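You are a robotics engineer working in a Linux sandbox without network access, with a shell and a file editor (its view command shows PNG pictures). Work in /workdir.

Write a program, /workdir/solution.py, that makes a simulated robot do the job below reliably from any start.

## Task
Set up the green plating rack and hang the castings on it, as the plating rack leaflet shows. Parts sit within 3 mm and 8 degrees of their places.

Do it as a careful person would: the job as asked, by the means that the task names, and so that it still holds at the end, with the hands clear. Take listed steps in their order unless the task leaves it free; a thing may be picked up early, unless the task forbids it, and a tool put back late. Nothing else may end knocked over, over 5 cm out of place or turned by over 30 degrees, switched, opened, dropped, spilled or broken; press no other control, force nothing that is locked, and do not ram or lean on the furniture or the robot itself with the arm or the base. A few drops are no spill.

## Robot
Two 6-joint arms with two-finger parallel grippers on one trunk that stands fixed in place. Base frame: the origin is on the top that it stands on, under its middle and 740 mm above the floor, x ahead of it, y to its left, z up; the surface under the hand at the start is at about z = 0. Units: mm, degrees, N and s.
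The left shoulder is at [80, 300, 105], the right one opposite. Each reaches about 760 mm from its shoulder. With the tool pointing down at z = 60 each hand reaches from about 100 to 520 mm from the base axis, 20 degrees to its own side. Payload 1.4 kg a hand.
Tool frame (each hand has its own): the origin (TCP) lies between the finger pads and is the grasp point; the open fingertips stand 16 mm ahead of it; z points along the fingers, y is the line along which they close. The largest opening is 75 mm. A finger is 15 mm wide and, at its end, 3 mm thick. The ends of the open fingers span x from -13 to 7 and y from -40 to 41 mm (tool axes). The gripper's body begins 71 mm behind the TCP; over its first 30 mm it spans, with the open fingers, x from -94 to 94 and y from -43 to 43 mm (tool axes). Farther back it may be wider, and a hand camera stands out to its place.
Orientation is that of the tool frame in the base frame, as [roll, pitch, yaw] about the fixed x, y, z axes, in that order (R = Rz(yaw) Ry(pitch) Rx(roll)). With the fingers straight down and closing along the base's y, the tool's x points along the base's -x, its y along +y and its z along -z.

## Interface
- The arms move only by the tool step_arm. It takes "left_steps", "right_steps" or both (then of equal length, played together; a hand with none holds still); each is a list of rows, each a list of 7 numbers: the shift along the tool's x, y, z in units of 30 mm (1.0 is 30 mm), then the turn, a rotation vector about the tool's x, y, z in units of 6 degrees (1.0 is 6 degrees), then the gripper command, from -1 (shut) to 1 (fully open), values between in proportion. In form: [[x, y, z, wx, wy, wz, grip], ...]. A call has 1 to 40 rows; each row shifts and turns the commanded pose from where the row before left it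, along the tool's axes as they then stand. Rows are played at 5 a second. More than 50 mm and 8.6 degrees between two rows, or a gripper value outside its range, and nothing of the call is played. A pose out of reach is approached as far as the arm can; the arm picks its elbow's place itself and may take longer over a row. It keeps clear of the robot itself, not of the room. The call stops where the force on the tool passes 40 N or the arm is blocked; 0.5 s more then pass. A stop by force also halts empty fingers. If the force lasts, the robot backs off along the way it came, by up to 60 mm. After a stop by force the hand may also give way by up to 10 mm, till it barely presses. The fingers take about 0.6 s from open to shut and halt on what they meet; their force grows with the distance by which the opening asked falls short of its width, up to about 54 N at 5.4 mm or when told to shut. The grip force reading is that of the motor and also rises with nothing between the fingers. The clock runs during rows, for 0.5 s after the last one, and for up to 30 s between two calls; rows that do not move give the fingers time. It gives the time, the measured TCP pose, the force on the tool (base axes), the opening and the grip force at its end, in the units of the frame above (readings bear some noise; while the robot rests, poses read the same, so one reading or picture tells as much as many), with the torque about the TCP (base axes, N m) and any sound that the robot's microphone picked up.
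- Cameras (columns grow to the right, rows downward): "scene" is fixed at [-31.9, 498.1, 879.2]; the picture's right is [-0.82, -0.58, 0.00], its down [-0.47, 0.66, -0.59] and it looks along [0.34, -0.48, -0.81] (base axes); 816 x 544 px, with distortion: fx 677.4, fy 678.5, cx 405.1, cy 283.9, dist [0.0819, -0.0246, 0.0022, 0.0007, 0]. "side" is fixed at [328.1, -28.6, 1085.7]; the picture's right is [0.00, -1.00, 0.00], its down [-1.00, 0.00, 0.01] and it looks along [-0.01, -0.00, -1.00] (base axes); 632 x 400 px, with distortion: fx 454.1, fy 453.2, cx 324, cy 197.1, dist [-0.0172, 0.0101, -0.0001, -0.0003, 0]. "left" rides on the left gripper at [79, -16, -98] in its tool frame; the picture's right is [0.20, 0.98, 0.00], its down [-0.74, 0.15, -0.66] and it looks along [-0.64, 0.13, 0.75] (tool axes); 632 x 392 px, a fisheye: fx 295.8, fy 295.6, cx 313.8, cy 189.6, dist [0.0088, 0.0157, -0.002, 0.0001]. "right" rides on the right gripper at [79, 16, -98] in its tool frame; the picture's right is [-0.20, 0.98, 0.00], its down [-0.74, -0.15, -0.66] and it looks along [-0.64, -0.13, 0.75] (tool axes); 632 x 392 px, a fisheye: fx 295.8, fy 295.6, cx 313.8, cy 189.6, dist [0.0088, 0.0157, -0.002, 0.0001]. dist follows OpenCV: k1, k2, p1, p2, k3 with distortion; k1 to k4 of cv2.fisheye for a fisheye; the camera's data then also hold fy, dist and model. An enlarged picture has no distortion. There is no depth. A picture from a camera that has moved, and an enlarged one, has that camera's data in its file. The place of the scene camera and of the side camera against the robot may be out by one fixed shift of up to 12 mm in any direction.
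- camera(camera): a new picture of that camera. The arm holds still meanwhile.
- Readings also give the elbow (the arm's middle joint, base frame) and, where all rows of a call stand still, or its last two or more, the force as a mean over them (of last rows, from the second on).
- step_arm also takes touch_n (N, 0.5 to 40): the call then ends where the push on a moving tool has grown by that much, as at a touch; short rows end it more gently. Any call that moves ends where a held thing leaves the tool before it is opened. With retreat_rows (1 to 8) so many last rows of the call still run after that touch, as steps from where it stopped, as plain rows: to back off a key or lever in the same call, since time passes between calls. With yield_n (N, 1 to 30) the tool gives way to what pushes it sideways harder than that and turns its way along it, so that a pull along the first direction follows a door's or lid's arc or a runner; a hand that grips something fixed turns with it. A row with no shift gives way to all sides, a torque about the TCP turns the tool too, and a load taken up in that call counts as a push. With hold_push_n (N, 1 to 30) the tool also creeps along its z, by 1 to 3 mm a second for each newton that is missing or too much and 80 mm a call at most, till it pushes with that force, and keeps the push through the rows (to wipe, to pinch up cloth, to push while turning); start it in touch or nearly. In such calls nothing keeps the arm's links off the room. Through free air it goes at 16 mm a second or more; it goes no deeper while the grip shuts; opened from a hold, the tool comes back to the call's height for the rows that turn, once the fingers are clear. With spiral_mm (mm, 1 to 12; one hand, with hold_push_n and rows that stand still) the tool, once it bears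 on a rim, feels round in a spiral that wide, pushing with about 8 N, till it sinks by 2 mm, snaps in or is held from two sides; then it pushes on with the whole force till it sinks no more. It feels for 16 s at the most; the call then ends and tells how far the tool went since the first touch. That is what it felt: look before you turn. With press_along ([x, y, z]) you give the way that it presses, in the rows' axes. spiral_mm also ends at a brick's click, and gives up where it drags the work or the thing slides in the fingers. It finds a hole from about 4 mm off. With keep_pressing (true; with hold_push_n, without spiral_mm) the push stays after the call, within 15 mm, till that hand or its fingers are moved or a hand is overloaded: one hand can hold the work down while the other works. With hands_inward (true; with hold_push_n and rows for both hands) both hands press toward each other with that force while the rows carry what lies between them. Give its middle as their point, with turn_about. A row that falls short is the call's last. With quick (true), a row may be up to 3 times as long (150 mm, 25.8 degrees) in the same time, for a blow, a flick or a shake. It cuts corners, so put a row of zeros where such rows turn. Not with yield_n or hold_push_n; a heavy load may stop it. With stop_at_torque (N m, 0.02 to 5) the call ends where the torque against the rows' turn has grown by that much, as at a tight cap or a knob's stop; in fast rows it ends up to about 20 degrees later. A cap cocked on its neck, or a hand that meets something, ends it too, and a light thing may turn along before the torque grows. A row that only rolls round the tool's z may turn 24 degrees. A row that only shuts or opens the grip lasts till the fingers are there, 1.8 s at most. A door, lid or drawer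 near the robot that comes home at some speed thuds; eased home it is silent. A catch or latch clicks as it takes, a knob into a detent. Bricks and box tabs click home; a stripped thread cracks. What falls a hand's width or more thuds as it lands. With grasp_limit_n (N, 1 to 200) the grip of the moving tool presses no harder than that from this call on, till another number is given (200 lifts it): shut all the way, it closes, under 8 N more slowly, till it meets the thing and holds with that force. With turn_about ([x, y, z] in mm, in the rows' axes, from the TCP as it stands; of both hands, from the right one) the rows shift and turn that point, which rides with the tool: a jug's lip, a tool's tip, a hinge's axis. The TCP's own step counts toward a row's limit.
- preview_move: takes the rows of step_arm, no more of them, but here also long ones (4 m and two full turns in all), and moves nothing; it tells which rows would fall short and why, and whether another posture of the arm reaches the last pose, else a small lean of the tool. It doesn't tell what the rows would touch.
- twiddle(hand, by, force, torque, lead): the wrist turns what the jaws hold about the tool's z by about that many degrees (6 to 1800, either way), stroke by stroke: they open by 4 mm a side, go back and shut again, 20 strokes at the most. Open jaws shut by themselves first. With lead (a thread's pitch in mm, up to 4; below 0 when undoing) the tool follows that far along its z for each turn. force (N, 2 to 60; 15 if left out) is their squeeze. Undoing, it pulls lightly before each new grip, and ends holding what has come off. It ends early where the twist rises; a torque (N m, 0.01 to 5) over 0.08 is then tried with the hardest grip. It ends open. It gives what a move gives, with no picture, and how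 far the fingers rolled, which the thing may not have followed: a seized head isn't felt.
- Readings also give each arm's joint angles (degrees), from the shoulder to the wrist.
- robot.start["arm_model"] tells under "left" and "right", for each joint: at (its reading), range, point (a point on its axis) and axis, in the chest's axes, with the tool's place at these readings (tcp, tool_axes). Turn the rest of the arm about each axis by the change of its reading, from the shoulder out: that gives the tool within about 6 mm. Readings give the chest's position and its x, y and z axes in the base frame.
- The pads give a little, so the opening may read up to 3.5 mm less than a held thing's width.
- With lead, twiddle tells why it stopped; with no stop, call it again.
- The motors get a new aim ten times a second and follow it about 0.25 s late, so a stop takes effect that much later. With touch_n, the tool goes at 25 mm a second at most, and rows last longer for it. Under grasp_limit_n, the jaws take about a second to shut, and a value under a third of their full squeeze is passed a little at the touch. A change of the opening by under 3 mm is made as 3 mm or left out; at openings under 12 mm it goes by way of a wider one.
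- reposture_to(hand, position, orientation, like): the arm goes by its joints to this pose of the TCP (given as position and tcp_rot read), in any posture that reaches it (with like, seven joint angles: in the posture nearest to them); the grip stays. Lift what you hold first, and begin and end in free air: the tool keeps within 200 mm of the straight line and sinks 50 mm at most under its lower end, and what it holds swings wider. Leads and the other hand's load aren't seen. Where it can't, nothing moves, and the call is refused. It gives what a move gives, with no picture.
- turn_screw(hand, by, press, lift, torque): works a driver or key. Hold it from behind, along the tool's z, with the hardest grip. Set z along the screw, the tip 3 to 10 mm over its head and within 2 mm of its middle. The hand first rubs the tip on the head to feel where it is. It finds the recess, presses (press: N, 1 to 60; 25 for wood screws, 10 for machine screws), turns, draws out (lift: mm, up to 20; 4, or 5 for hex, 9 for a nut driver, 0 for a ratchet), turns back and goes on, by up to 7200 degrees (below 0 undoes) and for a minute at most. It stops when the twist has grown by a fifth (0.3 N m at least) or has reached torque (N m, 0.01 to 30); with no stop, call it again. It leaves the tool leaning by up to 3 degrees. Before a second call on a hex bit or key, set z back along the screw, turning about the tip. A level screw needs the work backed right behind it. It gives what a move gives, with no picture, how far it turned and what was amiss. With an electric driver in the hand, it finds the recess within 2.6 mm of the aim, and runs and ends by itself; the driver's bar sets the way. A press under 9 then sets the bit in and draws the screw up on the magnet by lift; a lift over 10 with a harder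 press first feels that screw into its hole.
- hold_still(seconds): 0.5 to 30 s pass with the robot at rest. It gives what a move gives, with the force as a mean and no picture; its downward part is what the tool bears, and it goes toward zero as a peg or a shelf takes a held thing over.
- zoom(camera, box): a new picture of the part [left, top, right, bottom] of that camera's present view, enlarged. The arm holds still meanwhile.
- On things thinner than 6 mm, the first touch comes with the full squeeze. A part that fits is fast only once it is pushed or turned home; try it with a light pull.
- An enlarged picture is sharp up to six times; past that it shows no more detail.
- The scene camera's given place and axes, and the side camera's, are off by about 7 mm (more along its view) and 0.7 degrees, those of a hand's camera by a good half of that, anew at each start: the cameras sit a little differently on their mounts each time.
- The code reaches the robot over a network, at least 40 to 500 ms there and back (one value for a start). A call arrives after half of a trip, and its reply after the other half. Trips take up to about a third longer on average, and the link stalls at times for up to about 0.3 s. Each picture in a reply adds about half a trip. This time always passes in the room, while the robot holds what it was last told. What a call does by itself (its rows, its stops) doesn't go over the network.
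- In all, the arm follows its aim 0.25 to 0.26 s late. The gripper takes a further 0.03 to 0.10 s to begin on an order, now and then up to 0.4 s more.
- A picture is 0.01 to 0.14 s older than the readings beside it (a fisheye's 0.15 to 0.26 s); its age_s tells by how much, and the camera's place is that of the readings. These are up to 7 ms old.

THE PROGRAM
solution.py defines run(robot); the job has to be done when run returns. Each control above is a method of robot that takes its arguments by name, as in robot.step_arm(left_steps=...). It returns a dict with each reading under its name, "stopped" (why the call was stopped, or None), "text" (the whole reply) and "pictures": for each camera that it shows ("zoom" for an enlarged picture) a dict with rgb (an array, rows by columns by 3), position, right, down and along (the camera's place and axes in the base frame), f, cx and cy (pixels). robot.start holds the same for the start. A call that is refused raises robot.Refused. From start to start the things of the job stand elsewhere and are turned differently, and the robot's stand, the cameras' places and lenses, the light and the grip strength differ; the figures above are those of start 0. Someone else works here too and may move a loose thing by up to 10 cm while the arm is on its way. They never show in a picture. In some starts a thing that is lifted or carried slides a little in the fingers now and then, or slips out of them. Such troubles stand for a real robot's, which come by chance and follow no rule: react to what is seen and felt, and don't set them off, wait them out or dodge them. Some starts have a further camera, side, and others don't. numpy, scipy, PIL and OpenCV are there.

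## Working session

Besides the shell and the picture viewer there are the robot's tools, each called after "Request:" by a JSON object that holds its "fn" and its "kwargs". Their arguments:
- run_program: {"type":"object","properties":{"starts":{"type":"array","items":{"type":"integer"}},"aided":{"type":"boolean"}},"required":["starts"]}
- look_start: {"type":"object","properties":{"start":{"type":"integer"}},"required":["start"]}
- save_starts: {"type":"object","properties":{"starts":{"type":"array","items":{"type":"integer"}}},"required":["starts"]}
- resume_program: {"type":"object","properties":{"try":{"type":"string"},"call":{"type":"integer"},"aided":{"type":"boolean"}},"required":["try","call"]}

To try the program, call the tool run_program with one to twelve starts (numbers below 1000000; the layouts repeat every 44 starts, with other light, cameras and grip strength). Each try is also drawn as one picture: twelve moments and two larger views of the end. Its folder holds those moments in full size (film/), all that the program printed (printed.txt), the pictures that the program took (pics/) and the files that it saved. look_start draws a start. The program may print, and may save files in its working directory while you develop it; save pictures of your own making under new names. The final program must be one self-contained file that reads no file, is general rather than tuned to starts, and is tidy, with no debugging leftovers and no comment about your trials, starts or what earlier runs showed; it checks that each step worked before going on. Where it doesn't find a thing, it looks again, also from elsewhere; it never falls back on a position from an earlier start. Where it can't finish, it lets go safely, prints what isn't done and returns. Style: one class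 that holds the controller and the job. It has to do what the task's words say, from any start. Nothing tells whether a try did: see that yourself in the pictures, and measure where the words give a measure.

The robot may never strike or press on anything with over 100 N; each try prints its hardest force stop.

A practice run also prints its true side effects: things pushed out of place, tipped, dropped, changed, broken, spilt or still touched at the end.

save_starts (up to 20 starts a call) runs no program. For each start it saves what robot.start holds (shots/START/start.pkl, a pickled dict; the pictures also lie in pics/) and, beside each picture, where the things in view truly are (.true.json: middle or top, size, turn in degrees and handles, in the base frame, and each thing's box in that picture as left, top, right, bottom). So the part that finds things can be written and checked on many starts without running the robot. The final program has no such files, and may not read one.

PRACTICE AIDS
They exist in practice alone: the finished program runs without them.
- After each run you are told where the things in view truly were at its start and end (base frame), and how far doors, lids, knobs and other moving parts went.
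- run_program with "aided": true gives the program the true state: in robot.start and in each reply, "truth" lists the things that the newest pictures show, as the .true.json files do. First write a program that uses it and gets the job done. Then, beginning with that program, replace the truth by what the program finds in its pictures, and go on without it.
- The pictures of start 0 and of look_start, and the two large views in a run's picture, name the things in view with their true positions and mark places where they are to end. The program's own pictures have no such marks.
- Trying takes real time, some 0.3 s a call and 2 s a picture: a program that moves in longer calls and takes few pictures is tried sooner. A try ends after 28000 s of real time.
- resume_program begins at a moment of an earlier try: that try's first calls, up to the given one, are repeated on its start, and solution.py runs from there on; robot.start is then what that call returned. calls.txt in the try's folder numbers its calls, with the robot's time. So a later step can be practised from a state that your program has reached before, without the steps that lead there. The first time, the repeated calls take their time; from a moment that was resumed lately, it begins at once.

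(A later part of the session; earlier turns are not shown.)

```bash
cd /workdir; d=$(ls -d runs/* | tail -1); ls $d; cut -c1-175 $d/printed.txt | sed 's/left t//; s/  */ /g'
```

```text
calls.txt
film
film.png
log.pkl
pics
printed.txt
solution.py
 0.8 cmd [397.5 293.4 114.4] err [ 0. -0.4 -0.1] [0. 0. 0.] F [-0.1, -0.8, 0.0] q [0.7, 25.3, 0.0, 76.1, 79.4, 89.2, 0.9] w 74.9 None
 1.5 cmd [397.5 293.4 114.4] err [ 0. -0.4 -0.1] [0. 0. 0.] F [-0.4, -0.4, -0.5] q [0.7, 25.3, 0.0, 76.1, 79.4, 89.2, 0.9] w 74.9 None
 2.3 cmd [397.5 293.4 114.4] err [ 0. -0.4 -0.1] [0. 0. 0.] F [-0.2, -1.0, 0.6] q [0.7, 25.3, 0.0, 76.1, 79.4, 89.2, 0.9] w 74.9 None
t: 2.3
left_position: [397.5, 293.0, 114.3]
left_tcp_rot: [-179.2, -0.8, -179.8]
left_force: [-0.2, -1.0, 0.6]
left_mean force: [0.04, 0.02, -0.22]
left_moment: [-0.01, 0.0, 0.02]
left_gripper_width: 74.9
left_grip_force: 0.1
left_joint angles: [0.7, 25.3, 0.0, 76.1, 79.4, 89.2, 0.9]
left_elbow: [193.1, 298.0, 343.9]
right_position: [398.4, -294.1, 121.3]
right_tcp_rot: [179.4, -1.2, 179.8]
right_force: [0.0, 0.3, 0.1]
right_mean force: [0.08, -0.04, -0.12]
right_moment: [0.0, 0.01, 0.0]
right_gripper_width: 74.9
right_grip_force: 0.0
right_joint angles: [0.6, 26.0, 0.0, 73.6, 81.6, 89.4, 0.8]
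right_elbow: [196.0, -299.0, 342.0]
left joints allow a turn about the tool's z of: [120.0, -120.0]
chest position: [-0.2, 0.1, 104.9]
chest axes: [[1.0, 0.0, 0.0], [0.0, 1.0, 0.0], [0.0, 0.0, 1.0]]
 3.5 cmd [330. 330. 200.] err [ 27.2 -15.7 -30.9] [-0.6 -0.7 0.4] F [2.5, -1.3, 1.6] q [-2.8, 15.8, 0.0, 76.3, 87.2, 89.4, -2.4] w 74.9 None
 5.2 cmd [330. 330. 200.] err [ 26.9 -15.4 -30.9] [-0.6 -0.5 0.2] F [2.9, -0.6, 1.9] q [-2.8, 15.8, 0.0, 76.3, 87.3, 89.4, -2.6] w 74.9 None
 6.0 cmd [331. 330. 200.] err [ 25.8 -15.5 -31. ] [-0.6 -0.5 0.2] F [1.2, -1.3, 0.3] q [-2.8, 15.9, 0.0, 76.3, 87.4, 89.4, -2.6] w 74.9 None
 6.8 cmd [332. 330. 200.] err [ 25. -15.5 -31. ] [-0.6 -0.5 0.2] F [2.5, -0.5, 0.6] q [-2.8, 15.8, 0.0, 76.3, 87.3, 89.3, -2.6] w 74.9 None
 7.6 cmd [333. 330. 200.] err [ 24.1 -15.5 -31.1] [-0.6 -0.5 0.2] F [1.2, 0.6, 0.0] q [-2.8, 15.9, 0.0, 76.4, 87.3, 89.3, -2.6] w 74.9 None
 8.4 cmd [334. 330. 200.] err [ 23.1 -15.4 -31.2] [-0.6 -0.5 0.2] F [-0.4, -1.2, -0.5] q [-2.8, 15.9, 0.0, 76.4, 87.3, 89.3, -2.6] w 74.9 None
 9.1 cmd [335. 330. 200.] err [ 22.1 -15.5 -31.2] [-0.6 -0.5 0.2] F [0.1, -1.1, 0.0] q [-2.8, 15.9, 0.0, 76.4, 87.3, 89.3, -2.6] w 74.9 None
 9.9 cmd [336. 330. 200.] err [ 21.1 -15.6 -31.3] [-0.6 -0.5 0.2] F [-2.8, -0.2, -2.2] q [-2.7, 15.9, 0.0, 76.4, 87.3, 89.3, -2.6] w 74.9 None
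 10.7 cmd [337. 330. 200.] err [ 20.1 -15.5 -31.4] [-0.6 -0.5 0.2] F [-3.7, -0.8, -2.4] q [-2.8, 15.9, 0.0, 76.4, 87.3, 89.3, -2.6] w 74.9 None
 11.4 cmd [338. 330. 200.] err [ 20. -15.6 -30.6] [-0.6 -0.7 0.2] F [-4.6, -1.1, -2.2] q [-2.8, 15.9, 0.0, 76.1, 87.3, 89.3, -2.6] w 74.9 None
 12.2 cmd [337. 330. 200.] err [ 21.1 -15.6 -30.7] [-0.6 -0.7 0.2] F [-3.5, -0.1, -2.3] q [-2.8, 15.9, 0.0, 76.1, 87.2, 89.3, -2.6] w 74.9 None
 13.0 cmd [336. 330. 200.] err [ 22.1 -15.5 -30.6] [-0.6 -0.8 0.2] F [-1.7, -1.1, -1.4] q [-2.8, 15.9, 0.0, 76.1, 87.2, 89.3, -2.6] w 74.9 None
 13.7 cmd [335. 330. 200.] err [ 23. -15.6 -30.5] [-0.6 -0.7 0.2] F [-2.1, -0.1, -1.2] q [-2.8, 15.9, 0.0, 76.1, 87.3, 89.3, -2.6] w 74.9 None
 14.5 cmd [334. 330. 200.] err [ 24. -15.5 -30.4] [-0.6 -0.8 0.2] F [0.5, -0.5, 0.5] q [-2.8, 15.9, 0.0, 76.1, 87.3, 89.3, -2.6] w 74.9 None
 15.3 cmd [333. 330. 200.] err [ 25. -15.5 -30.3] [-0.6 -0.8 0.2] F [2.3, -1.0, 1.6] q [-2.8, 15.9, 0.0, 76.0, 87.3, 89.3, -2.6] w 74.9 None
 16.1 cmd [332. 330. 200.] err [ 26. -15.6 -30.2] [-0.6 -0.8 0.2] F [2.1, 0.1, 1.4] q [-2.8, 15.9, 0.0, 76.0, 87.3, 89.3, -2.6] w 74.9 None
 16.8 cmd [331. 330. 200.] err [ 25.9 -15.6 -31.7] [-0.6 -0.4 0.2] F [2.9, -0.8, 1.9] q [-2.8, 15.9, 0.0, 76.4, 87.3, 89.3, -2.6] w 74.9 None
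 17.6 cmd [330. 330. 200.] err [ 26.9 -15.6 -31.7] [-0.6 -0.4 0.2] F [2.9, -0.1, 2.2] q [-2.8, 15.9, 0.0, 76.4, 87.3, 89.3, -2.6] w 74.9 None
 18.4 cmd [329. 330. 200.] err [ 25.9 -15.8 -33.5] [-0.7 0.2 0.2] F [3.6, -0.3, 1.7] q [-2.8, 15.9, 0.0, 77.0, 87.3, 89.3, -2.6] w 74.9 None
 19.2 cmd [328. 330. 200.] err [ 25.4 -15.9 -34.4] [-0.7 0.4 0.2] F [4.2, 0.2, 2.4] q [-2.8, 15.8, 0.0, 77.4, 87.3, 89.4, -2.6] w 74.9 None
 20.0 cmd [327. 330. 200.] err [ 25.9 -15.7 -34.1] [-0.7 0.4 0.2] F [4.2, -0.9, 2.5] q [-2.8, 15.7, 0.0, 77.5, 87.3, 89.3, -2.6] w 74.9 None
 20.8 cmd [326. 330. 200.] err [ 26.2 -15.7 -34.2] [-0.7 0.5 0.2] F [5.1, -0.2, 2.6] q [-2.8, 15.5, 0.0, 77.7, 87.3, 89.3, -2.6] w 74.9 None
 21.6 cmd [327. 330. 200.] err [ 25.1 -15.7 -33.8] [-0.7 0.4 0.2] F [4.1, -0.8, 1.2] q [-2.8, 15.4, 0.0, 77.7, 87.3, 89.3, -2.6] w 74.9 None
 22.3 cmd [328. 330. 200.] err [ 24.1 -15.7 -34. ] [-0.7 0.4 0.2] F [4.0, -1.3, 1.3] q [-2.8, 15.4, 0.0, 77.7, 87.3, 89.3, -2.6] w 74.9 None
 23.1 cmd [329. 330. 200.] err [ 23. -15.8 -34. ] [-0.7 0.5 0.2] F [0.4, -1.5, -0.9] q [-2.8, 15.4, 0.0, 77.7, 87.4, 89.3, -2.6] w 74.9 None
 23.9 cmd [330. 330. 200.] err [ 21.9 -15.7 -34.1] [-0.7 0.5 0.2] F [0.6, -2.1, -0.9] q [-2.8, 15.4, 0.0, 77.7, 87.4, 89.3, -2.6] w 74.9 None
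 24.6 cmd [330. 331. 200.] err [ 21.9 -16.6 -34.1] [-0.7 0.5 0.2] F [-1.6, -0.5, -3.0] q [-2.8, 15.5, 0.0, 77.7, 87.4, 89.4, -2.6] w 74.9 None
 25.4 cmd [330. 332. 200.] err [ 21.8 -16.2 -34.2] [-0.7 0.4 0.3] F [-0.7, -0.2, -1.8] q [-3.0, 15.5, 0.0, 77.7, 87.3, 89.4, -2.7] w 74.9 None
 26.1 cmd [330. 333. 200.] err [ 22. -16.3 -34.1] [-0.7 0.4 0.4] F [0.4, -0.9, 0.1] q [-3.2, 15.4, 0.0, 77.7, 87.3, 89.4, -2.8] w 74.9 None
 26.9 cmd [330. 334. 200.] err [ 21.9 -16.5 -33.9] [-0.7 0.4 0.3] F [0.6, -0.8, -1.0] q [-3.3, 15.4, 0.0, 77.7, 87.3, 89.4, -3.0] w 74.9 None
 27.7 cmd [330. 335. 200.] err [ 21.7 -16.8 -33.8] [-0.7 0.4 0.3] F [0.2, -1.1, -0.1] q [-3.5, 15.4, 0.0, 77.7, 87.3, 89.4, -3.1] w 74.9 None
 28.5 cmd [330. 336. 200.] err [ 21.9 -17. -34. ] [-0.7 0.4 0.3] F [-0.4, -0.6, -1.7] q [-3.6, 15.4, 0.0, 77.7, 87.3, 89.4, -3.3] w 74.9 None
 29.2 cmd [330. 337. 200.] err [ 21.6 -16.5 -34.1] [-0.7 0.4 0.3] F [-0.7, -0.4, -1.2] q [-3.8, 15.5, 0.0, 77.7, 87.3, 89.4, -3.5] w 74.9 None
 30.0 cmd [330. 338. 200.] err [ 21.7 -16.7 -34.1] [-0.7 0.4 0.3] F [-0.9, -0.6, -1.0] q [-4.0, 15.4, 0.0, 77.7, 87.3, 89.4, -3.7] w 74.9 None
 30.8 cmd [330. 337. 200.] err [ 21.7 -15.7 -34.1] [-0.7 0.4 0.3] F [-0.2, -1.4, -0.9] q [-4.0, 15.4, 0.0, 77.7, 87.3, 89.4, -3.7] w 74.9 None
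 31.5 cmd [330. 336. 200.] err [ 21.7 -14.9 -34.2] [-0.7 0.4 0.3] F [-0.1, -0.9, -1.0] q [-4.0, 15.4, 0.0, 77.7, 87.3, 89.4, -3.7] w 74.9 None
 32.3 cmd [330. 335. 200.] err [ 21.6 -14.2 -33.9] [-0.7 0.4 0.2] F [0.4, -0.4, -1.0] q [-3.9, 15.4, 0.0, 77.7, 87.3, 89.4, -3.7] w 74.9 None
 33.1 cmd [330. 334. 200.] err [ 21.6 -13.4 -33.9] [-0.7 0.4 0.2] F [-0.4, -0.2, -0.1] q [-3.9, 15.4, 0.0, 77.7, 87.3, 89.4, -3.6] w 74.9 None
 33.8 cmd [330. 333. 200.] err [ 21.7 -12.9 -34.1] [-0.7 0.5 0.1] F [-0.7, -0.2, -0.6] q [-3.7, 15.5, 0.0, 77.7, 87.3, 89.4, -3.6] w 74.9 None
 34.6 cmd [330. 332. 200.] err [ 21.7 -12.1 -34.1] [-0.7 0.5 0.1] F [-1.1, 0.8, -2.1] q [-3.7, 15.4, 0.0, 77.7, 87.3, 89.4, -3.6] w 74.9 None
 35.4 cmd [330. 331. 200.] err [ 21.7 -11.5 -33.9] [-0.7 0.5 0. ] F [-1.1, 0.7, -1.2] q [-3.6, 15.4, 0.0, 77.7, 87.3, 89.4, -3.6] w 74.9 None
 36.2 cmd [330. 330. 200.] err [ 21.7 -10.8 -33.9] [-0.7 0.5 0. ] F [-1.9, 1.0, -1.6] q [-3.6, 15.5, 0.0, 77.7, 87.3, 89.4, -3.6] w 74.9 None
 37.0 cmd [330. 329. 200.] err [ 21.9 -10.7 -34. ] [-0.7 0.5 0. ] F [-0.5, 1.7, -1.3] q [-3.4, 15.4, 0.0, 77.7, 87.3, 89.3, -3.5] w 74.9 None
 37.7 cmd [330. 328. 200.] err [ 21.5 -10.8 -34.1] [-0.7 0.5 0. ] F [-0.6, 1.7, -1.2] q [-3.3, 15.4, 0.0, 77.7, 87.3, 89.3, -3.3] w 74.9 None
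 38.5 cmd [330. 327. 200.] err [ 21.9 -10.4 -34. ] [-0.7 0.5 0. ] F [0.3, 2.0, -1.1] q [-3.1, 15.4, 0.0, 77.7, 87.3, 89.3, -3.1] w 74.9 None
 39.3 cmd [330. 326. 200.] err [ 21.9 -10.9 -33.8] [-0.7 0.5 0. ] F [-1.3, 0.6, -1.1] q [-2.9, 15.4, 0.0, 77.7, 87.3, 89.3, -2.9] w 74.9 None
 40.1 cmd [330. 327. 200.] err [ 21.9 -12. -33.8] [-0.7 0.5 0. ] F [-0.1, 0.8, -0.9] q [-2.9, 15.4, 0.0, 77.7, 87.3, 89.3, -2.9] w 74.9 None
 40.8 cmd [330. 328. 200.] err [ 21.9 -12.9 -33.7] [-0.7 0.5 0. ] F [-0.8, 1.0, -0.8] q [-2.9, 15.4, 0.0, 77.7, 87.3, 89.3, -2.9] w 74.9 None
 41.6 cmd [330. 329. 200.] err [ 22.1 -13.5 -33.8] [-0.7 0.4 0.1] F [0.1, 0.2, -0.5] q [-3.0, 15.4, 0.0, 77.7, 87.3, 89.3, -2.9] w 74.9 None
 42.4 cmd [330. 330. 200.] err [ 21.8 -14.4 -34.1] [-0.7 0.4 0.1] F [0.6, 0.5, 0.3] q [-3.0, 15.4, 0.0, 77.7, 87.3, 89.3, -2.9] w 74.9 None
 43.1 cmd [330. 330. 201.] err [ 21.6 -14.3 -35.1] [-0.7 0.5 0.1] F [-1.1, -0.9, -1.7] q [-3.0, 15.4, 0.0, 77.7, 87.3, 89.3, -2.9] w 74.9 None
 43.9 cmd [330. 330. 202.] err [ 21.4 -14.2 -36. ] [-0.7 0.5 0.1] F [-1.1, -0.3, -1.8] q [-3.1, 15.4, 0.0, 77.7, 87.4, 89.3, -2.9] w 74.9 None
 44.7 cmd [330. 330. 203.] err [ 21.4 -14.2 -37. ] [-0.7 0.5 0.1] F [-2.0, -0.3, -1.8] q [-3.1, 15.4, 0.0, 77.7, 87.4, 89.3, -2.9] w 74.9 None
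 45.4 cmd [330. 330. 204.] err [ 21.4 -14.2 -38. ] [-0.7 0.5 0.1] F [-1.2, 0.7, -1.1] q [-3.1, 15.4, 0.0, 77.7, 87.4, 89.3, -2.9] w 74.9 None
 46.2 cmd [330. 330. 205.] err [ 21.4 -14.2 -39. ] [-0.7 0.5 0.1] F [-1.1, 0.2, -2.8] q [-3.1, 15.4, 0.0, 77.7, 87.4, 89.3, -2.9] w 74.9 None
 47.0 cmd [330. 330. 206.] err [ 21.6 -14.2 -39.7] [-0.7 0.4 0.1] F [-1.3, 0.5, -2.9] q [-3.1, 15.4, 0.0, 77.6, 87.4, 89.4, -2.9] w 74.9 None
 47.7 cmd [330. 330. 207.] err [ 21.7 -14.3 -40.6] [-0.7 0.4 0.1] F [-0.5, 0.0, -1.9] q [-3.0, 15.4, 0.0, 77.6, 87.4, 89.4, -2.9] w 74.9 None
 48.5 cmd [330. 330. 208.] err [ 21.7 -14.3 -41.6] [-0.7 0.4 0.1] F [-1.4, -0.4, -2.8] q [-3.0, 15.4, 0.0, 77.6, 87.4, 89.4, -2.9] w 74.9 None
 49.3 cmd [330. 330. 207.] err [ 21.7 -14.3 -40.6] [-0.7 0.4 0.1] F [-1.0, 0.4, -1.7] q [-3.0, 15.4, 0.0, 77.6, 87.4, 89.4, -2.9] w 74.9 None
 50.0 cmd [330. 330. 206.] err [ 21.7 -14.3 -39.6] [-0.7 0.4 0.1] F [-1.0, -0.1, -1.4] q [-3.0, 15.4, 0.0, 77.6, 87.4, 89.4, -2.9] w 74.9 None
 50.8 cmd [330. 330. 205.] err [ 21.8 -13.9 -38.6] [-0.7 0.4 0.2] F [-0.1, 0.7, -1.1] q [-3.1, 15.4, 0.0, 77.6, 87.4, 89.4, -2.9] w 74.9 None
 51.6 cmd [330. 330. 204.] err [ 21.9 -14.1 -37.7] [-0.7 0.4 0.1] F [0.0, -0.1, -1.0] q [-3.1, 15.4, 0.0, 77.6, 87.3, 89.4, -2.9] w 74.9 None
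 52.3 cmd [330. 330. 203.] err [ 22.1 -14.2 -36.8] [-0.7 0.3 0.1] F [0.8, -0.9, -0.2] q [-3.0, 15.4, 0.0, 77.6, 87.3, 89.4, -2.9] w 74.9 None
 53.1 cmd [330. 330. 202.] err [ 22.3 -14.1 -35.7] [-0.6 0.3 0.1] F [3.3, 0.2, 1.9] q [-3.0, 15.4, 0.0, 77.6, 87.2, 89.4, -2.9] w 74.9 None
 53.9 cmd [330. 330. 201.] err [ 22.8 -14.1 -34.9] [-0.6 0.2 0.1] F [2.8, 0.1, 1.6] q [-3.1, 15.4, 0.0, 77.6, 87.2, 89.4, -2.9] w 74.9 None
 54.7 cmd [330. 330. 200.] err [ 22.5 -13.8 -35.1] [-0.7 0.3 0.1] F [3.6, 0.7, 2.4] q [-3.1, 15.4, 0.0, 77.9, 87.0, 89.4, -2.9] w 74.9 None
 55.5 cmd [330. 330. 199.] err [ 22.4 -13.8 -35.2] [-0.7 0.4 0.1] F [3.3, -0.2, 2.5] q [-3.1, 15.4, 0.0, 78.3, 86.7, 89.4, -2.9] w 74.9 None
 56.3 cmd [330. 330. 198.] err [ 22.7 -13.8 -34.6] [-0.7 0.3 0.1] F [3.6, -0.1, 2.3] q [-3.1, 15.4, 0.0, 78.3, 86.6, 89.4, -2.9] w 74.9 None
 57.1 cmd [330. 330. 197.] err [ 22.9 -13.9 -35.2] [-0.7 0.4 0.1] F [5.0, 0.1, 1.6] q [-3.1, 15.4, 0.0, 78.7, 86.3, 89.4, -2.9] w 74.9 None
 57.8 cmd [330. 330. 196.] err [ 23.3 -13.9 -34.7] [-0.7 0.3 0.1] F [4.4, 0.2, 1.7] q [-3.1, 15.4, 0.0, 78.8, 86.1, 89.4, -2.9] w 74.9 None
 58.6 cmd [330. 330. 197.] err [ 23.4 -14. -35.9] [-0.7 0.3 0.1] F [2.6, 0.2, 1.5] q [-3.1, 15.4, 0.0, 78.8, 86.1, 89.4, -2.9] w 74.9 None
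 59.4 cmd [330. 330. 198.] err [ 23.2 -14. -36.9] [-0.7 0.4 0.1] F [2.2, -0.7, 0.9] q [-3.1, 15.4, 0.0, 78.8, 86.1, 89.4, -2.9] w 74.9 None
 60.1 cmd [330. 330. 199.] err [ 23. -14. -37.8] [-0.7 0.4 0.1] F [2.0, 0.8, 0.7] q [-3.1, 15.4, 0.0, 78.8, 86.2, 89.4, -2.9] w 74.9 None
 60.9 cmd [330. 330. 200.] err [ 22.9 -14. -38.8] [-0.7 0.4 0.1] F [0.7, -0.9, -0.5] q [-3.1, 15.4, 0.0, 78.8, 86.2, 89.4, -2.9] w 74.9 None
real 35.07698583602905
 63.0 cmd [330. 330. 200.] err [ 22.9 -14. -38.7] [-0.7 0.4 0.1] F [2.3, 0.0, 0.0] q [-3.1, 15.4, 0.0, 78.8, 86.2, 89.4, -2.9] w 0.0 None
 64.9 cmd [330. 330. 200.] err [ 22.9 -14. -38.7] [-0.7 0.4 0.1] F [1.7, 0.4, 0.5] q [-3.1, 15.4, 0.0, 78.8, 86.2, 89.4, -2.9] w 25.9 None
real 5.81037712097168
 68.2 cmd [330. 240. 200.] err [ 21.8 -13.1 -36.5] [-0.5 0.9 2.3] F [3.5, -0.9, 2.1] q [21.3, 10.8, 0.0, 83.9, 85.9, 89.2, -66.4] w 74.6 None
 69.1 cmd [380. 100. 280.] err [ -21.8 108.7 -103.1] [-1.3 -1.2 -0.3] F [-2.5, 1.4, -2.1] q [24.1, 11.8, 0.0, 79.5, 87.0, 89.3, -66.2] w 74.6 None
 70.5 cmd [380. 20. 200.] err [-26.3 128.8 -74.9] [ 2.4 -1.9 1.4] F [-3.5, 4.4, 10.8] q [35.0, 17.8, 0.0, 84.4, 77.7, 93.1, -53.7] w 74.4 None
 72.2 cmd [340. 20. 100.] err [ 12.3 131. 16.5] [ 4. -14.8 1.7] F [-4.2, 2.3, 1.8] q [39.2, 9.0, 0.0, 99.0, 63.0, 102.6, -50.0] w 74.6 stopped in row 4 (left hand
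left hand would fall short: row 1, 2 (row 1: joint 6 at its end (1 is at the shoulder); short by 1.0 mm and 51.0 degrees; another posture of the arm reaches the last pose)
```

```bash
cd /workdir; d=runs/003_start0; ls $d/pics/*.png | tail -13; python3 mont.py m.png 2 $(ls $d/pics/*.png | tail -12 | sed -n '2p;3p;4p;5p;7p;8p')
```

```text
runs/003_start0/pics/000_side.png
runs/003_start0/pics/089_left.png
runs/003_start0/pics/091_left.png
runs/003_start0/pics/092_zoom.png
runs/003_start0/pics/095_left.png
runs/003_start0/pics/097_left.png
runs/003_start0/pics/099_left.png
runs/003_start0/pics/102_left.png
runs/003_start0/pics/103_zoom.png
runs/003_start0/pics/105_left.png
runs/003_start0/pics/106_zoom.png
runs/003_start0/pics/107_scene.png
runs/003_start0/pics/108_side.png
```

View /workdir/m.png

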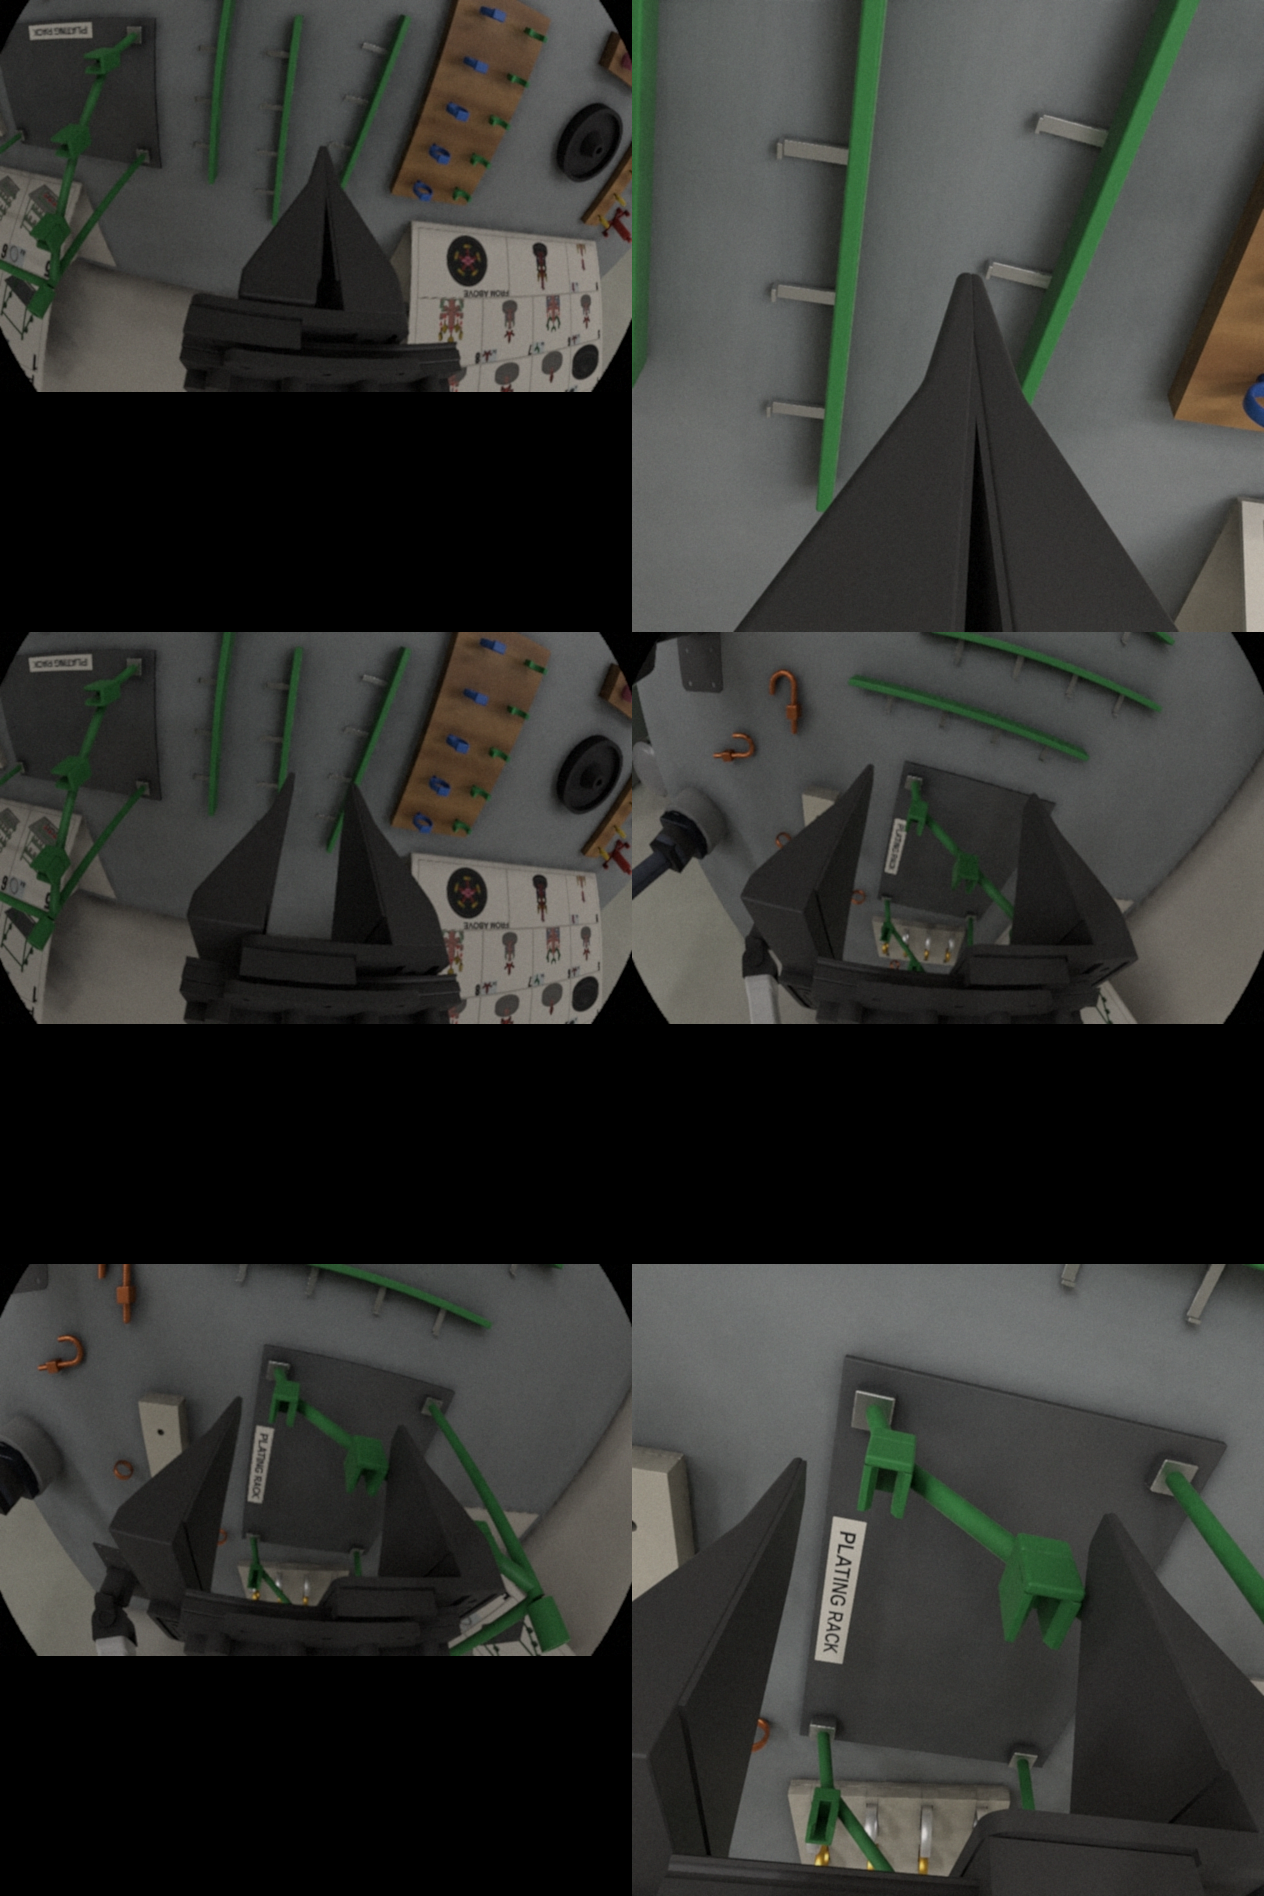

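```bash
cd /workdir; cat > kfit.py <<'E'
import pickle,numpy as np
from base0 import *
from scipy.optimize import least_squares
D=[]
for s in range(20):
    st=pickle.load(open(f'shots/{s}/start.pkl','rb'))
    for h in('left','right'):
        m=st['arm_model'][h]; D.append((h,np.delete(m['at'],2),np.array(m['tcp'])+[0,0,104.9],np.array(m['tool_axes']).T,np.array(m['point'])))
    if s<4: print(st['chest position'],m['point'][0],m['point'][1])
def fk(h,q,P):
    sg=1 if h=='left' else -1
    R=rv([0,0,-sg*q[0]]); p=np.array([60,300*sg,104.9])+R@[20,0,0]
    R=R@rv([0,q[1],0]); p=p+R@[0,0,264];e=p
    R=R@rv([0,q[2],0]); p=p+R@[-60,0,245];w=p
    R=R@rv([0,q[3],0]); p=p+R@[0,0,P[0]];w2=p+R@[-P[4],0,0]
    R=R@rv([-sg*(q[4]-90),0,0])@rv([0,0,-sg*q[5]])
    return p+R@[P[1],P[2]*sg,P[3]],R,np.array([e,w,w2])-[0,0,104.9]
def res(P): return np.concatenate([np.r_[fk(h,q,P)[0]-p,lg(fk(h,q,P)[1]@R.T),(fk(h,q,P)[2]-pt[3:6]).ravel()] for h,q,p,R,pt in D])
r=least_squares(res,[74,44,0,166,40]);print(r.x,np.abs(r.fun.reshape(-1,15)).max(0).round(2))
for e in pickle.load(open('runs/003_start0/log.pkl','rb'))[3:10]:
    a=e['read'];p,R,_=fk('left',np.delete(a['left_joint angles'],2),r.x);Q=rpy(a['left_tcp_rot']);c=e['pic']
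    print((p-a['left_position']).round(1),lg(R@Q.T).round(2),(Q.T@(c['position']-a['left_position'])).round(1),(Q.T@c['along']).round(4),(Q.T@c['right']).round(4),c['f'],c['cx'],c['cy'],e['box'])
E
python3 kfit.py
```

```text
[-0.2, 0.1, 104.9] [60.0, -300.0, -40.9] [80.0, -299.8, 0.0]
[-0.1, 0.0, 105.0] [60.0, -300.0, -40.9] [80.0, -299.8, 0.0]
[0.1, 0.0, 105.0] [60.0, -300.0, -40.9] [80.0, -299.8, 0.0]
[-0.1, -0.1, 105.2] [60.0, -300.0, -40.9] [80.0, -299.8, 0.0]
[ 7.39755629e+01  4.39921540e+01 -4.19928354e-03  1.66284467e+02
  3.95044075e+01] [0.08 0.06 0.08 0.01 0.01 0.01 0.07 0.08 0.08 0.07 0.08 0.13 0.06 0.07
 0.07]
[-0.1  0.3  0.1] [ 0.08 -0.03  0.1 ] [ 77.9 -16.2 -97.9] [-0.6411  0.1345  0.7556] [ 0.2038  0.9791 -0.0013] 295.8 313.8 189.6 None
[ 0.   0.1 -0.2] [ 0.01 -0.03  0.01] [ 77.9 -15.4 -97.9] [-0.6435  0.129   0.7544] [1.976e-01 9.802e-01 9.000e-04] 295.8 313.8 189.6 None
[ 0.1 -0.3 -0.3] [-0.03 -0.07 -0.02] [ 77.9 -16.7 -97.8] [-0.6418  0.1318  0.7555] [0.2038 0.979  0.0024] 295.8 313.8 189.6 None
[-0.2 -0.1 -0.1] [ 0.04 -0.02 -0.06] [ 77.5 -16.6 -97.7] [-0.6413  0.1349  0.7554] [ 2.053e-01  9.787e-01 -5.000e-04] 295.8 313.8 189.6 None
[-0.2 -0.1 -0.1] [ 0.04 -0.02 -0.06] [ 77.2 -16.6 -97.9] [-0.6403  0.1365  0.7559] [ 0.207   0.9783 -0.0014] 547.7 310.3 303.6 [166, 100, 466, 290]
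[-0.  -0.1 -0. ] [ 0.   -0.1   0.08] [ 77.7 -16.1 -98. ] [-0.6426  0.1324  0.7546] [0.204 0.979 0.002] 295.8 313.8 189.6 None
[-0.  -0.1 -0. ] [ 0.   -0.1   0.08] [ 77.8 -16.1 -98.1] [-0.6427  0.1325  0.7546] [0.2042 0.979  0.0022] 531.4 310.4 237.5 [166, 130, 466, 320]
```

```bash
cd /workdir; cat > base1.py <<'E'
import numpy as np, pickle, time, cv2
from scipy.spatial.transform import Rotation as Rot
np.set_printoptions(suppress=True,linewidth=200)
def rpy(a): return Rot.from_euler('xyz',a,degrees=True).as_matrix()
def rv(v): return Rot.from_rotvec(np.asarray(v,float),degrees=True).as_matrix()
def lg(R): return Rot.from_matrix(R).as_rotvec(degrees=True)
DOWN=np.diag([-1.,1,-1])
def ori(yaw,tilt=0,lean=0,roll=0):
    return rv([0,0,yaw])@rv([lean,0,0])@rv([0,-tilt,0])@DOWN@rv([0,0,roll])
def T_(p,R=np.eye(3)):
    T=np.eye(4);T[:3,:3]=R;T[:3,3]=p;return T
SG={'left':1,'right':-1}
LO=np.array([-148,-88,16,-88,-88,-118.]);HI=np.array([148,118,175,88,88,118.])
def fk(h,q):
    R=rv([0,0,q[0]]); p=np.array([60,300*SG[h],104.9])+R@[20,0,0]
    R=R@rv([0,q[1],0]); p=p+R@[0,0,264]
    R=R@rv([0,q[2],0]); p=p+R@[-60,0,245]
    R=R@rv([0,q[3],0]); p=p+R@[0,0,74]
    R=R@rv([q[4],0,0])@rv([0,0,q[5]])
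    return T_(p+R@[44,0,166.27],R)
def ik(h,T):
    R=T[:3,:3];W=T[:3,3]-R@[44,0,166.27]-[60,300*SG[h],104.9]
    a=np.arctan2(W[1],W[0]);M=rv([0,0,-np.degrees(a)])@R
    b=-np.arcsin(M[1,2]);ph=np.arctan2(M[0,2],M[2,2])%(2*np.pi);c=np.arctan2(M[1,0],M[1,1])
    r=np.hypot(*W[:2])-20-74*np.sin(ph);z=W[2]-74*np.cos(ph);L=np.hypot(60,245)
    ce=(r*r+z*z-264**2-L*L)/(2*264*L)
    if abs(ce)>1: return None
    e=np.arccos(ce);q2=np.arctan2(r,z)-np.arctan2(L*np.sin(e),264+L*np.cos(e));q3=e+np.arctan2(60,245)
    return np.degrees([a,q2,q3,ph-q2-q3,b,c])
def ok(q): return q is not None and (q>LO+2).all() and (q<HI-2).all()
class B:
    def __init__(s,robot):
        s.r=robot; s.last=robot.start; s.log=[]; s.mv=[]
        s.cmd={h:s.pose(h) for h in('left','right')}; s.g={'left':1,'right':1}
    def pose(s,h): return T_(s.last[h+'_position'],rpy(s.last[h+'_tcp_rot']))
    def q(s,h): return ik(h,s.pose(h))
    def play(s,h,Ts,**k):
        rows=[];T0=s.cmd[h]
        for T in Ts:
            D=np.linalg.inv(T0)@T;T0=T
            rows.append([*map(float,D[:3,3]/30),*map(float,lg(D[:3,:3])/6),s.g[h]])
        for i in range(0,len(rows),40):
            s.last=s.r.step_arm(**{h+'_steps':rows[i:i+40]},**k)
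        s.cmd[h]=T0
        if s.last['stopped']: print('STOP',s.last['stopped']); s.cmd[h]=s.pose(h)
        ex=[l for l in s.last['text'].split('\n') if not l.startswith(('left_','right_','t:','chest','left joints','right joints'))]
        if ex: print(ex)
        s.mv.append(dict(h=h,qc=ik(h,s.cmd[h]),q=s.q(h),n=len(rows),read={k:v for k,v in s.last.items() if k not in('pictures','truth','text')}))
    def goq(s,h,q,g=None,still=0,w=3,**k):
        assert ok(q),q
        if g is not None: s.g[h]=g
        q0=ik(h,s.cmd[h]);n=max(1,int(np.ceil(np.linalg.norm((q-q0)*[1,1,1,.6,.6,.6])/w)))
        s.play(h,[fk(h,q0+(q-q0)*min(i+1,n)/n) for i in range(n+still)],**k)
    def go(s,h,p,R,**k): s.goq(h,ik(h,T_(p,R)),**k)
    def pic(s,c,box=None,tag=''):
        r=s.r.camera(camera=c) if box is None else s.r.zoom(camera=c,box=box)
        p=list(r['pictures'].values())[0]
        s.log.append(dict(cam=c,box=box,tag=tag,pic=p,read={k:v for k,v in s.last.items() if k not in('pictures',)},cmd=dict(s.cmd),truth=r.get('truth')))
        return p
    def zat(s,c,P,half,tag=''):
        p=s.r.start['pictures'][c];d=np.array(P)-p['position'];z=d@p['along']
        u=p['cx']+p['f']*d@p['right']/z;v=p['cy']+p['f']*d@p['down']/z;k=half*p['f']/z
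        return s.pic(c,[int(u-k),int(v-k*.63),int(u+k),int(v+k*.63)],tag)
    def save(s): pickle.dump(s.log,open('log.pkl','wb'));pickle.dump(s.mv,open('mv.pkl','wb'))
E
cat > t.py <<'E'
POSES={'right':[([330,-250,320],(0,45,0)),([380,-60,270],(20,45,0)),([400,20,260],(0,40,15)),([400,20,260],(80,30,0)),([380,30,160],(88,10,0)),([380,20,170],(0,30,0)),([340,-20,110],(0,30,0)),([300,60,70],(0,25,10)),([300,-30,170],(30,35,0)),([420,-80,250],(30,65,0)),([330,-250,320],(0,45,0))]}
POSES['left']=[([p[0],58-p[1] if abs(p[1])<200 else -p[1],p[2]],(-o[0],o[1],-o[2])) for p,o in POSES['right']]
def run(robot):
    b=B(robot)
    for h in POSES: b.go(h,[380,300*SG[h],200],ori(0,20)); b.go(h,[330,330*SG[h],320],ori(0,45))
    for h in POSES:
        b.g[h]=-0.2
        for p,o in POSES[h]:
            b.go(h,p,ori(*o),still=1); b.pic(h,[116,50,516,330],'rack')
        b.go(h,[330,330*SG[h],320],ori(0,45))
    b.go('right',[500,-300,400],ori(0,90),g=1,still=3); b.zat('side',[410,-300,400],160,'hand'); b.pic('right',[166,60,466,250],'fing')
    b.go('right',[500,-300,400],ori(0,90),g=-1,still=4); b.zat('side',[410,-300,400],160,'hand'); b.zat('side',[470,-300,400],70,'hand'); b.pic('right',[166,60,466,250],'fing')
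    b.go('right',[340,30,400],ori(50,90),g=-1,still=1); b.zat('side',[290,-30,400],220,'hand')
    b.go('right',[340,30,400],ori(50,90),g=1,still=4); b.zat('side',[290,-30,400],220,'hand'); b.zat('side',[320,10,400],120,'hand')
    b.go('right',[340,30,400],ori(50,90,0,90),g=-1,still=1); b.zat('side',[290,-30,400],220,'hand'); b.zat('side',[320,10,400],120,'hand')
    b.save()
E
python3 -c "
exec(open('base1.py').read());exec(open('t.py').read())
for h in POSES:
  for p,o in POSES[h]:
    q=ik(h,T_(p,ori(*o)));assert ok(q),(h,p,q); assert abs(fk(h,q)-T_(p,ori(*o))).max()<1e-6
print(ik('right',T_([500,-300,400],ori(0,90))),ik('right',T_([340,30,400],ori(50,90,0,90))))
" && cat base1.py t.py > solution.py
```

```text
Traceback (most recent call last):
  File "<string>", line 5, in <module>
    q=ik(h,T_(p,ori(*o)));assert ok(q),(h,p,q); assert abs(fk(h,q)-T_(p,ori(*o))).max()<1e-6
                                 ~~^^^
AssertionError: ('right', [400, 20, 260], None)
```

Request:
{"fn": "run_program", "kwargs": {"starts": [0], "aided": true}}

```text
start 0: the program ran to its end; ended at 73 s after 96 calls; force stops 1, the hardest at 51 N; side effects: rack frame is still touched; picture: runs/004_start0/film.png
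truly, at the start (base frame, mm): plating rack frame middle [393.0, 29.0, 108.0], turned -92.0 degrees; pronged bar middle [368.0, 214.0, 9.0], turned -4.0 degrees; pronged bar middle [418.0, 280.0, 9.0], turned 1.0 degrees; pronged bar middle [398.0, 354.0, 9.0], turned -5.0 degrees; cast ring middle [273.0, -87.0, 12.0], turned 178.0 degrees; cast ring middle [163.0, 4.0, 12.0], turned -35.0 degrees; cast ring middle [355.0, -337.0, 12.0], turned 143.0 degrees; cast ring middle [269.0, 26.0, 12.0], turned 91.0 degrees; cast medium hoop middle [329.0, -228.0, 20.0], turned -83.0 degrees; cast medium hoop middle [368.0, -223.0, 20.0], turned -83.0 degrees; cast medium hoop middle [408.0, -218.0, 20.0], turned -83.0 degrees; cast medium hoop middle [448.0, -213.0, 20.0], turned -83.0 degrees; cast large hoop middle [322.0, -172.0, 23.0], turned -83.0 degrees; cast large hoop middle [361.0, -167.0, 23.0], turned -83.0 degrees; cast large hoop middle [401.0, -162.0, 23.0], turned -83.0 degrees; cast large hoop middle [441.0, -157.0, 23.0], turned -83.0 degrees
truly, at the end (base frame, mm): plating rack frame middle [393.0, 29.0, 108.0], turned -92.0 degrees; pronged bar middle [368.0, 214.0, 9.0], turned -4.0 degrees; pronged bar middle [418.0, 280.0, 9.0], turned 1.0 degrees; pronged bar middle [398.0, 354.0, 9.0], turned -5.0 degrees; cast ring middle [273.0, -87.0, 12.0], turned 178.0 degrees; cast ring middle [163.0, 4.0, 12.0], turned -35.0 degrees; cast ring middle [355.0, -337.0, 12.0], turned 143.0 degrees; cast ring middle [269.0, 26.0, 12.0], turned 91.0 degrees; cast medium hoop middle [329.0, -228.0, 20.0], turned -83.0 degrees; cast medium hoop middle [368.0, -223.0, 20.0], turned -83.0 degrees; cast medium hoop middle [408.0, -218.0, 20.0], turned -83.0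 degrees; cast medium hoop middle [448.0, -213.0, 20.0], turned -83.0 degrees; cast large hoop middle [322.0, -172.0, 23.0], turned -83.0 degrees; cast large hoop middle [361.0, -167.0, 23.0], turned -83.0 degrees; cast large hoop middle [401.0, -162.0, 23.0], turned -83.0 degrees; cast large hoop middle [441.0, -157.0, 23.0], turned -83.0 degrees
7.9, 87.0, 89.4, -2.9] w 74.9 None
left t 55.5 cmd [330. 330. 199.] err [ 22.4 -13.8 -35.2] [-0.7  0.4  0.1] F [3.3, -0.2, 2.5] q [-3.1, 15.4, 0.0, 78.3, 86.7, 89.4, -2.9] w 74.9 None
left t 56.3 cmd [330. 330. 198.] err [ 22.7 -13.8 -34.6] [-0.7  0.3  0.1] F [3.6, -0.1, 2.3] q [-3.1, 15.4, 0.0, 78.3, 86.6, 89.4, -2.9] w 74.9 None
left t 57.1 cmd [330. 330. 197.] err [ 22.9 -13.9 -35.2] [-0.7  0.4  0.1] F [5.0, 0.1, 1.6] q [-3.1, 15.4, 0.0, 78.7, 86.3, 89.4, -2.9] w 74.9 None
left t 57.8 cmd [330. 330. 196.] err [ 23.3 -13.9 -34.7] [-0.7  0.3  0.1] F [4.4, 0.2, 1.7] q [-3.1, 15.4, 0.0, 78.8, 86.1, 89.4, -2.9] w 74.9 None
left t 58.6 cmd [330. 330. 197.] err [ 23.4 -14.  -35.9] [-0.7  0.3  0.1] F [2.6, 0.2, 1.5] q [-3.1, 15.4, 0.0, 78.8, 86.1, 89.4, -2.9] w 74.9 None
left t 59.4 cmd [330. 330. 198.] err [ 23.2 -14.  -36.9] [-0.7  0.4  0.1] F [2.2, -0.7, 0.9] q [-3.1, 15.4, 0.0, 78.8, 86.1, 89.4, -2.9] w 74.9 None
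left t 60.1 cmd [330. 330. 199.] err [ 23.  -14.  -37.8] [-0.7  0.4  0.1] F [2.0, 0.8, 0.7] q [-3.1, 15.4, 0.0, 78.8, 86.2, 89.4, -2.9] w 74.9 None
left t 60.9 cmd [330. 330. 200.] err [ 22.9 -14.  -38.8] [-0.7  0.4  0.1] F [0.7, -0.9, -0.5] q [-3.1, 15.4, 0.0, 78.8, 86.2, 89.4, -2.9] w 74.9 None
real 36.59087800979614
left t 63.0 cmd [330. 330. 200.] err [ 22.9 -14.  -38.7] [-0.7  0.4  0.1] F [2.3, 0.0, 0.0] q [-3.1, 15.4, 0.0, 78.8, 86.2, 89.4, -2.9] w 0.0 None
left t 65.0 cmd [330. 330. 200.] err [ 22.9 -14.  -38.7] [-0.7  0.4  0.1] F [1.7, 0.4, 0.5] q [-3.1, 15.4, 0.0, 78.8, 86.2, 89.4, -2.9] w 25.9 None
real 5.390219211578369
left t 68.2 cmd [330. 240. 200.] err [ 22.  -13.2 -36.7] [-0.5  0.9  2.4] F [3.6, -1.0, 2.1] q [21.3, 10.9, 0.0, 83.9, 85.9, 89.2, -66.3] w 74.6 None
left t 69.1 cmd [380. 100. 280.] err [ -22.1  108.8 -103.1] [-1.3 -1.2 -0.4] F [-2.4, 1.4, -2.0] q [24.1, 11.7, 0.0, 79.6, 87.0, 89.3, -66.3] w 74.6 None
left t 70.5 cmd [380.  20. 200.] err [-26.4 129.1 -75.1] [ 2.4 -1.8  1.3] F [-3.0, 4.2, 10.7] q [34.9, 17.9, 0.0, 84.4, 77.7, 93.0, -53.8] w 74.4 None
left t 72.2 cmd [340.  20. 100.] err [ 12.4 131.4  16.2] [  3.8 -14.8   1.7] F [-4.1, 2.4, 1.7] q [39.1, 8.9, 0.0, 99.2, 62.9, 102.4, -50.2] w 74.6 stopped in row 4 (left hand): the force on the tool passed its limit at 51 N (the readings are from after the stop); the commanded pose is now the measured one
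left hand would fall short: row 1, 2 (row 1: joint 6 at its end (1 is at the shoulder); short by 1.0 mm and 51.0 degrees; another posture of the arm reaches the last pose)
```

```bash
cd /workdir; python3 -c "
exec(open('base1.py').read())
for x,z in((430,150),(350,150),(330,45),(250,45)):
  for y in (-140,-60,20,100,180):
    s=''
    for al in (15,25,35,60):
      L=[l for l in range(-20,71,5) if all(ok(ik('right',T_([x+d,y,z+e],ori(0,al,l)))) for d,e in((5,0),(-30,10)))]
      s+=f' a{al}:{(L[0],L[-1]) if L else None}'
    print(x,y,z,s)
"
sed -i 's/(\[400,20,260\],(0,40,15))/([390,20,250],(0,40,30))/' t.py
python3 -c "
exec(open('base1.py').read());exec(open('t.py').read())
for h in POSES:
  for p,o in POSES[h]:
    q=ik(h,T_(p,ori(*o)))
    if not ok(q): print(h,p,q)
print(ik('right',T_([500,-300,400],ori(0,90))),ik('right',T_([340,30,400],ori(50,90,0,90))))
" && cat base1.py t.py > solution.py
```

```text
430 -140 150  a15:(-10, 70) a25:(-20, 70) a35:(-20, 70) a60:(-20, 70)
430 -60 150  a15:(0, 70) a25:(-15, 70) a35:(-20, 70) a60:(-20, 70)
430 20 150  a15:(15, 70) a25:(0, 70) a35:(-10, 70) a60:(-20, 70)
430 100 150  a15:(30, 70) a25:(20, 70) a35:(10, 70) a60:(-20, 70)
430 180 150  a15:(40, 70) a25:(35, 70) a35:(25, 70) a60:(5, 70)
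350 -140 150  a15:(-20, 70) a25:(-20, 70) a35:(-20, 70) a60:(-20, 70)
350 -60 150  a15:(-10, 70) a25:(-15, 70) a35:(-20, 70) a60:(-20, 70)
350 20 150  a15:(0, 70) a25:(-5, 70) a35:(-15, 70) a60:(-20, 70)
350 100 150  a15:(15, 70) a25:(5, 70) a35:(0, 70) a60:(-20, 70)
350 180 150  a15:(30, 70) a25:(25, 70) a35:(15, 70) a60:(0, 70)
330 -140 45  a15:(-20, 70) a25:(-20, 70) a35:(-20, 70) a60:(-20, 35)
330 -60 45  a15:(-20, 70) a25:(-20, 70) a35:(-20, 70) a60:(-20, 55)
330 20 45  a15:(-20, 70) a25:(-20, 70) a35:(-20, 70) a60:(-20, 70)
330 100 45  a15:(-5, 70) a25:(-10, 70) a35:(-15, 70) a60:(-20, 70)
330 180 45  a15:(15, 70) a25:(10, 70) a35:(0, 70) a60:(-15, 70)
250 -140 45  a15:(-20, 70) a25:(-20, 60) a35:(-20, 50) a60:(-20, 25)
250 -60 45  a15:(-20, 70) a25:(-20, 60) a35:(-20, 55) a60:(-20, 45)
250 20 45  a15:(-20, 70) a25:(-20, 70) a35:(-20, 70) a60:(-20, 70)
250 100 45  a15:(-10, 70) a25:(-10, 70) a35:(-15, 70) a60:(-20, 70)
250 180 45  a15:(5, 70) a25:(0, 70) a35:(0, 70) a60:(-10, 70)
right [400, 20, 260] None
right [380, 30, 160] None
left [400, 38, 260] None
left [380, 28, 160] [-41.78867764  39.41794989  41.974925    91.65037694   7.20132038  45.77302393]
[  0.         -12.89021389  97.73945889   5.15075499  -0.           0.        ] [ 40.12922598 -15.90379839 110.26279809  -4.3589997   -9.87077402  90.        ]
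```

```bash
cd /workdir; sed -i 's/(\[400,20,260\],(80,30,0)),(\[380,30,160\],(88,10,0))/([390,0,260],(80,45,0)),([350,10,170],(88,20,0))/' t.py
python3 -c "
exec(open('base1.py').read());exec(open('t.py').read())
for h in POSES:
  for p,o in POSES[h]:
    q=ik(h,T_(p,ori(*o)))
    if not ok(q): print(h,p,q)
" ; cat base1.py t.py > solution.py
```

```text
(no output)
```

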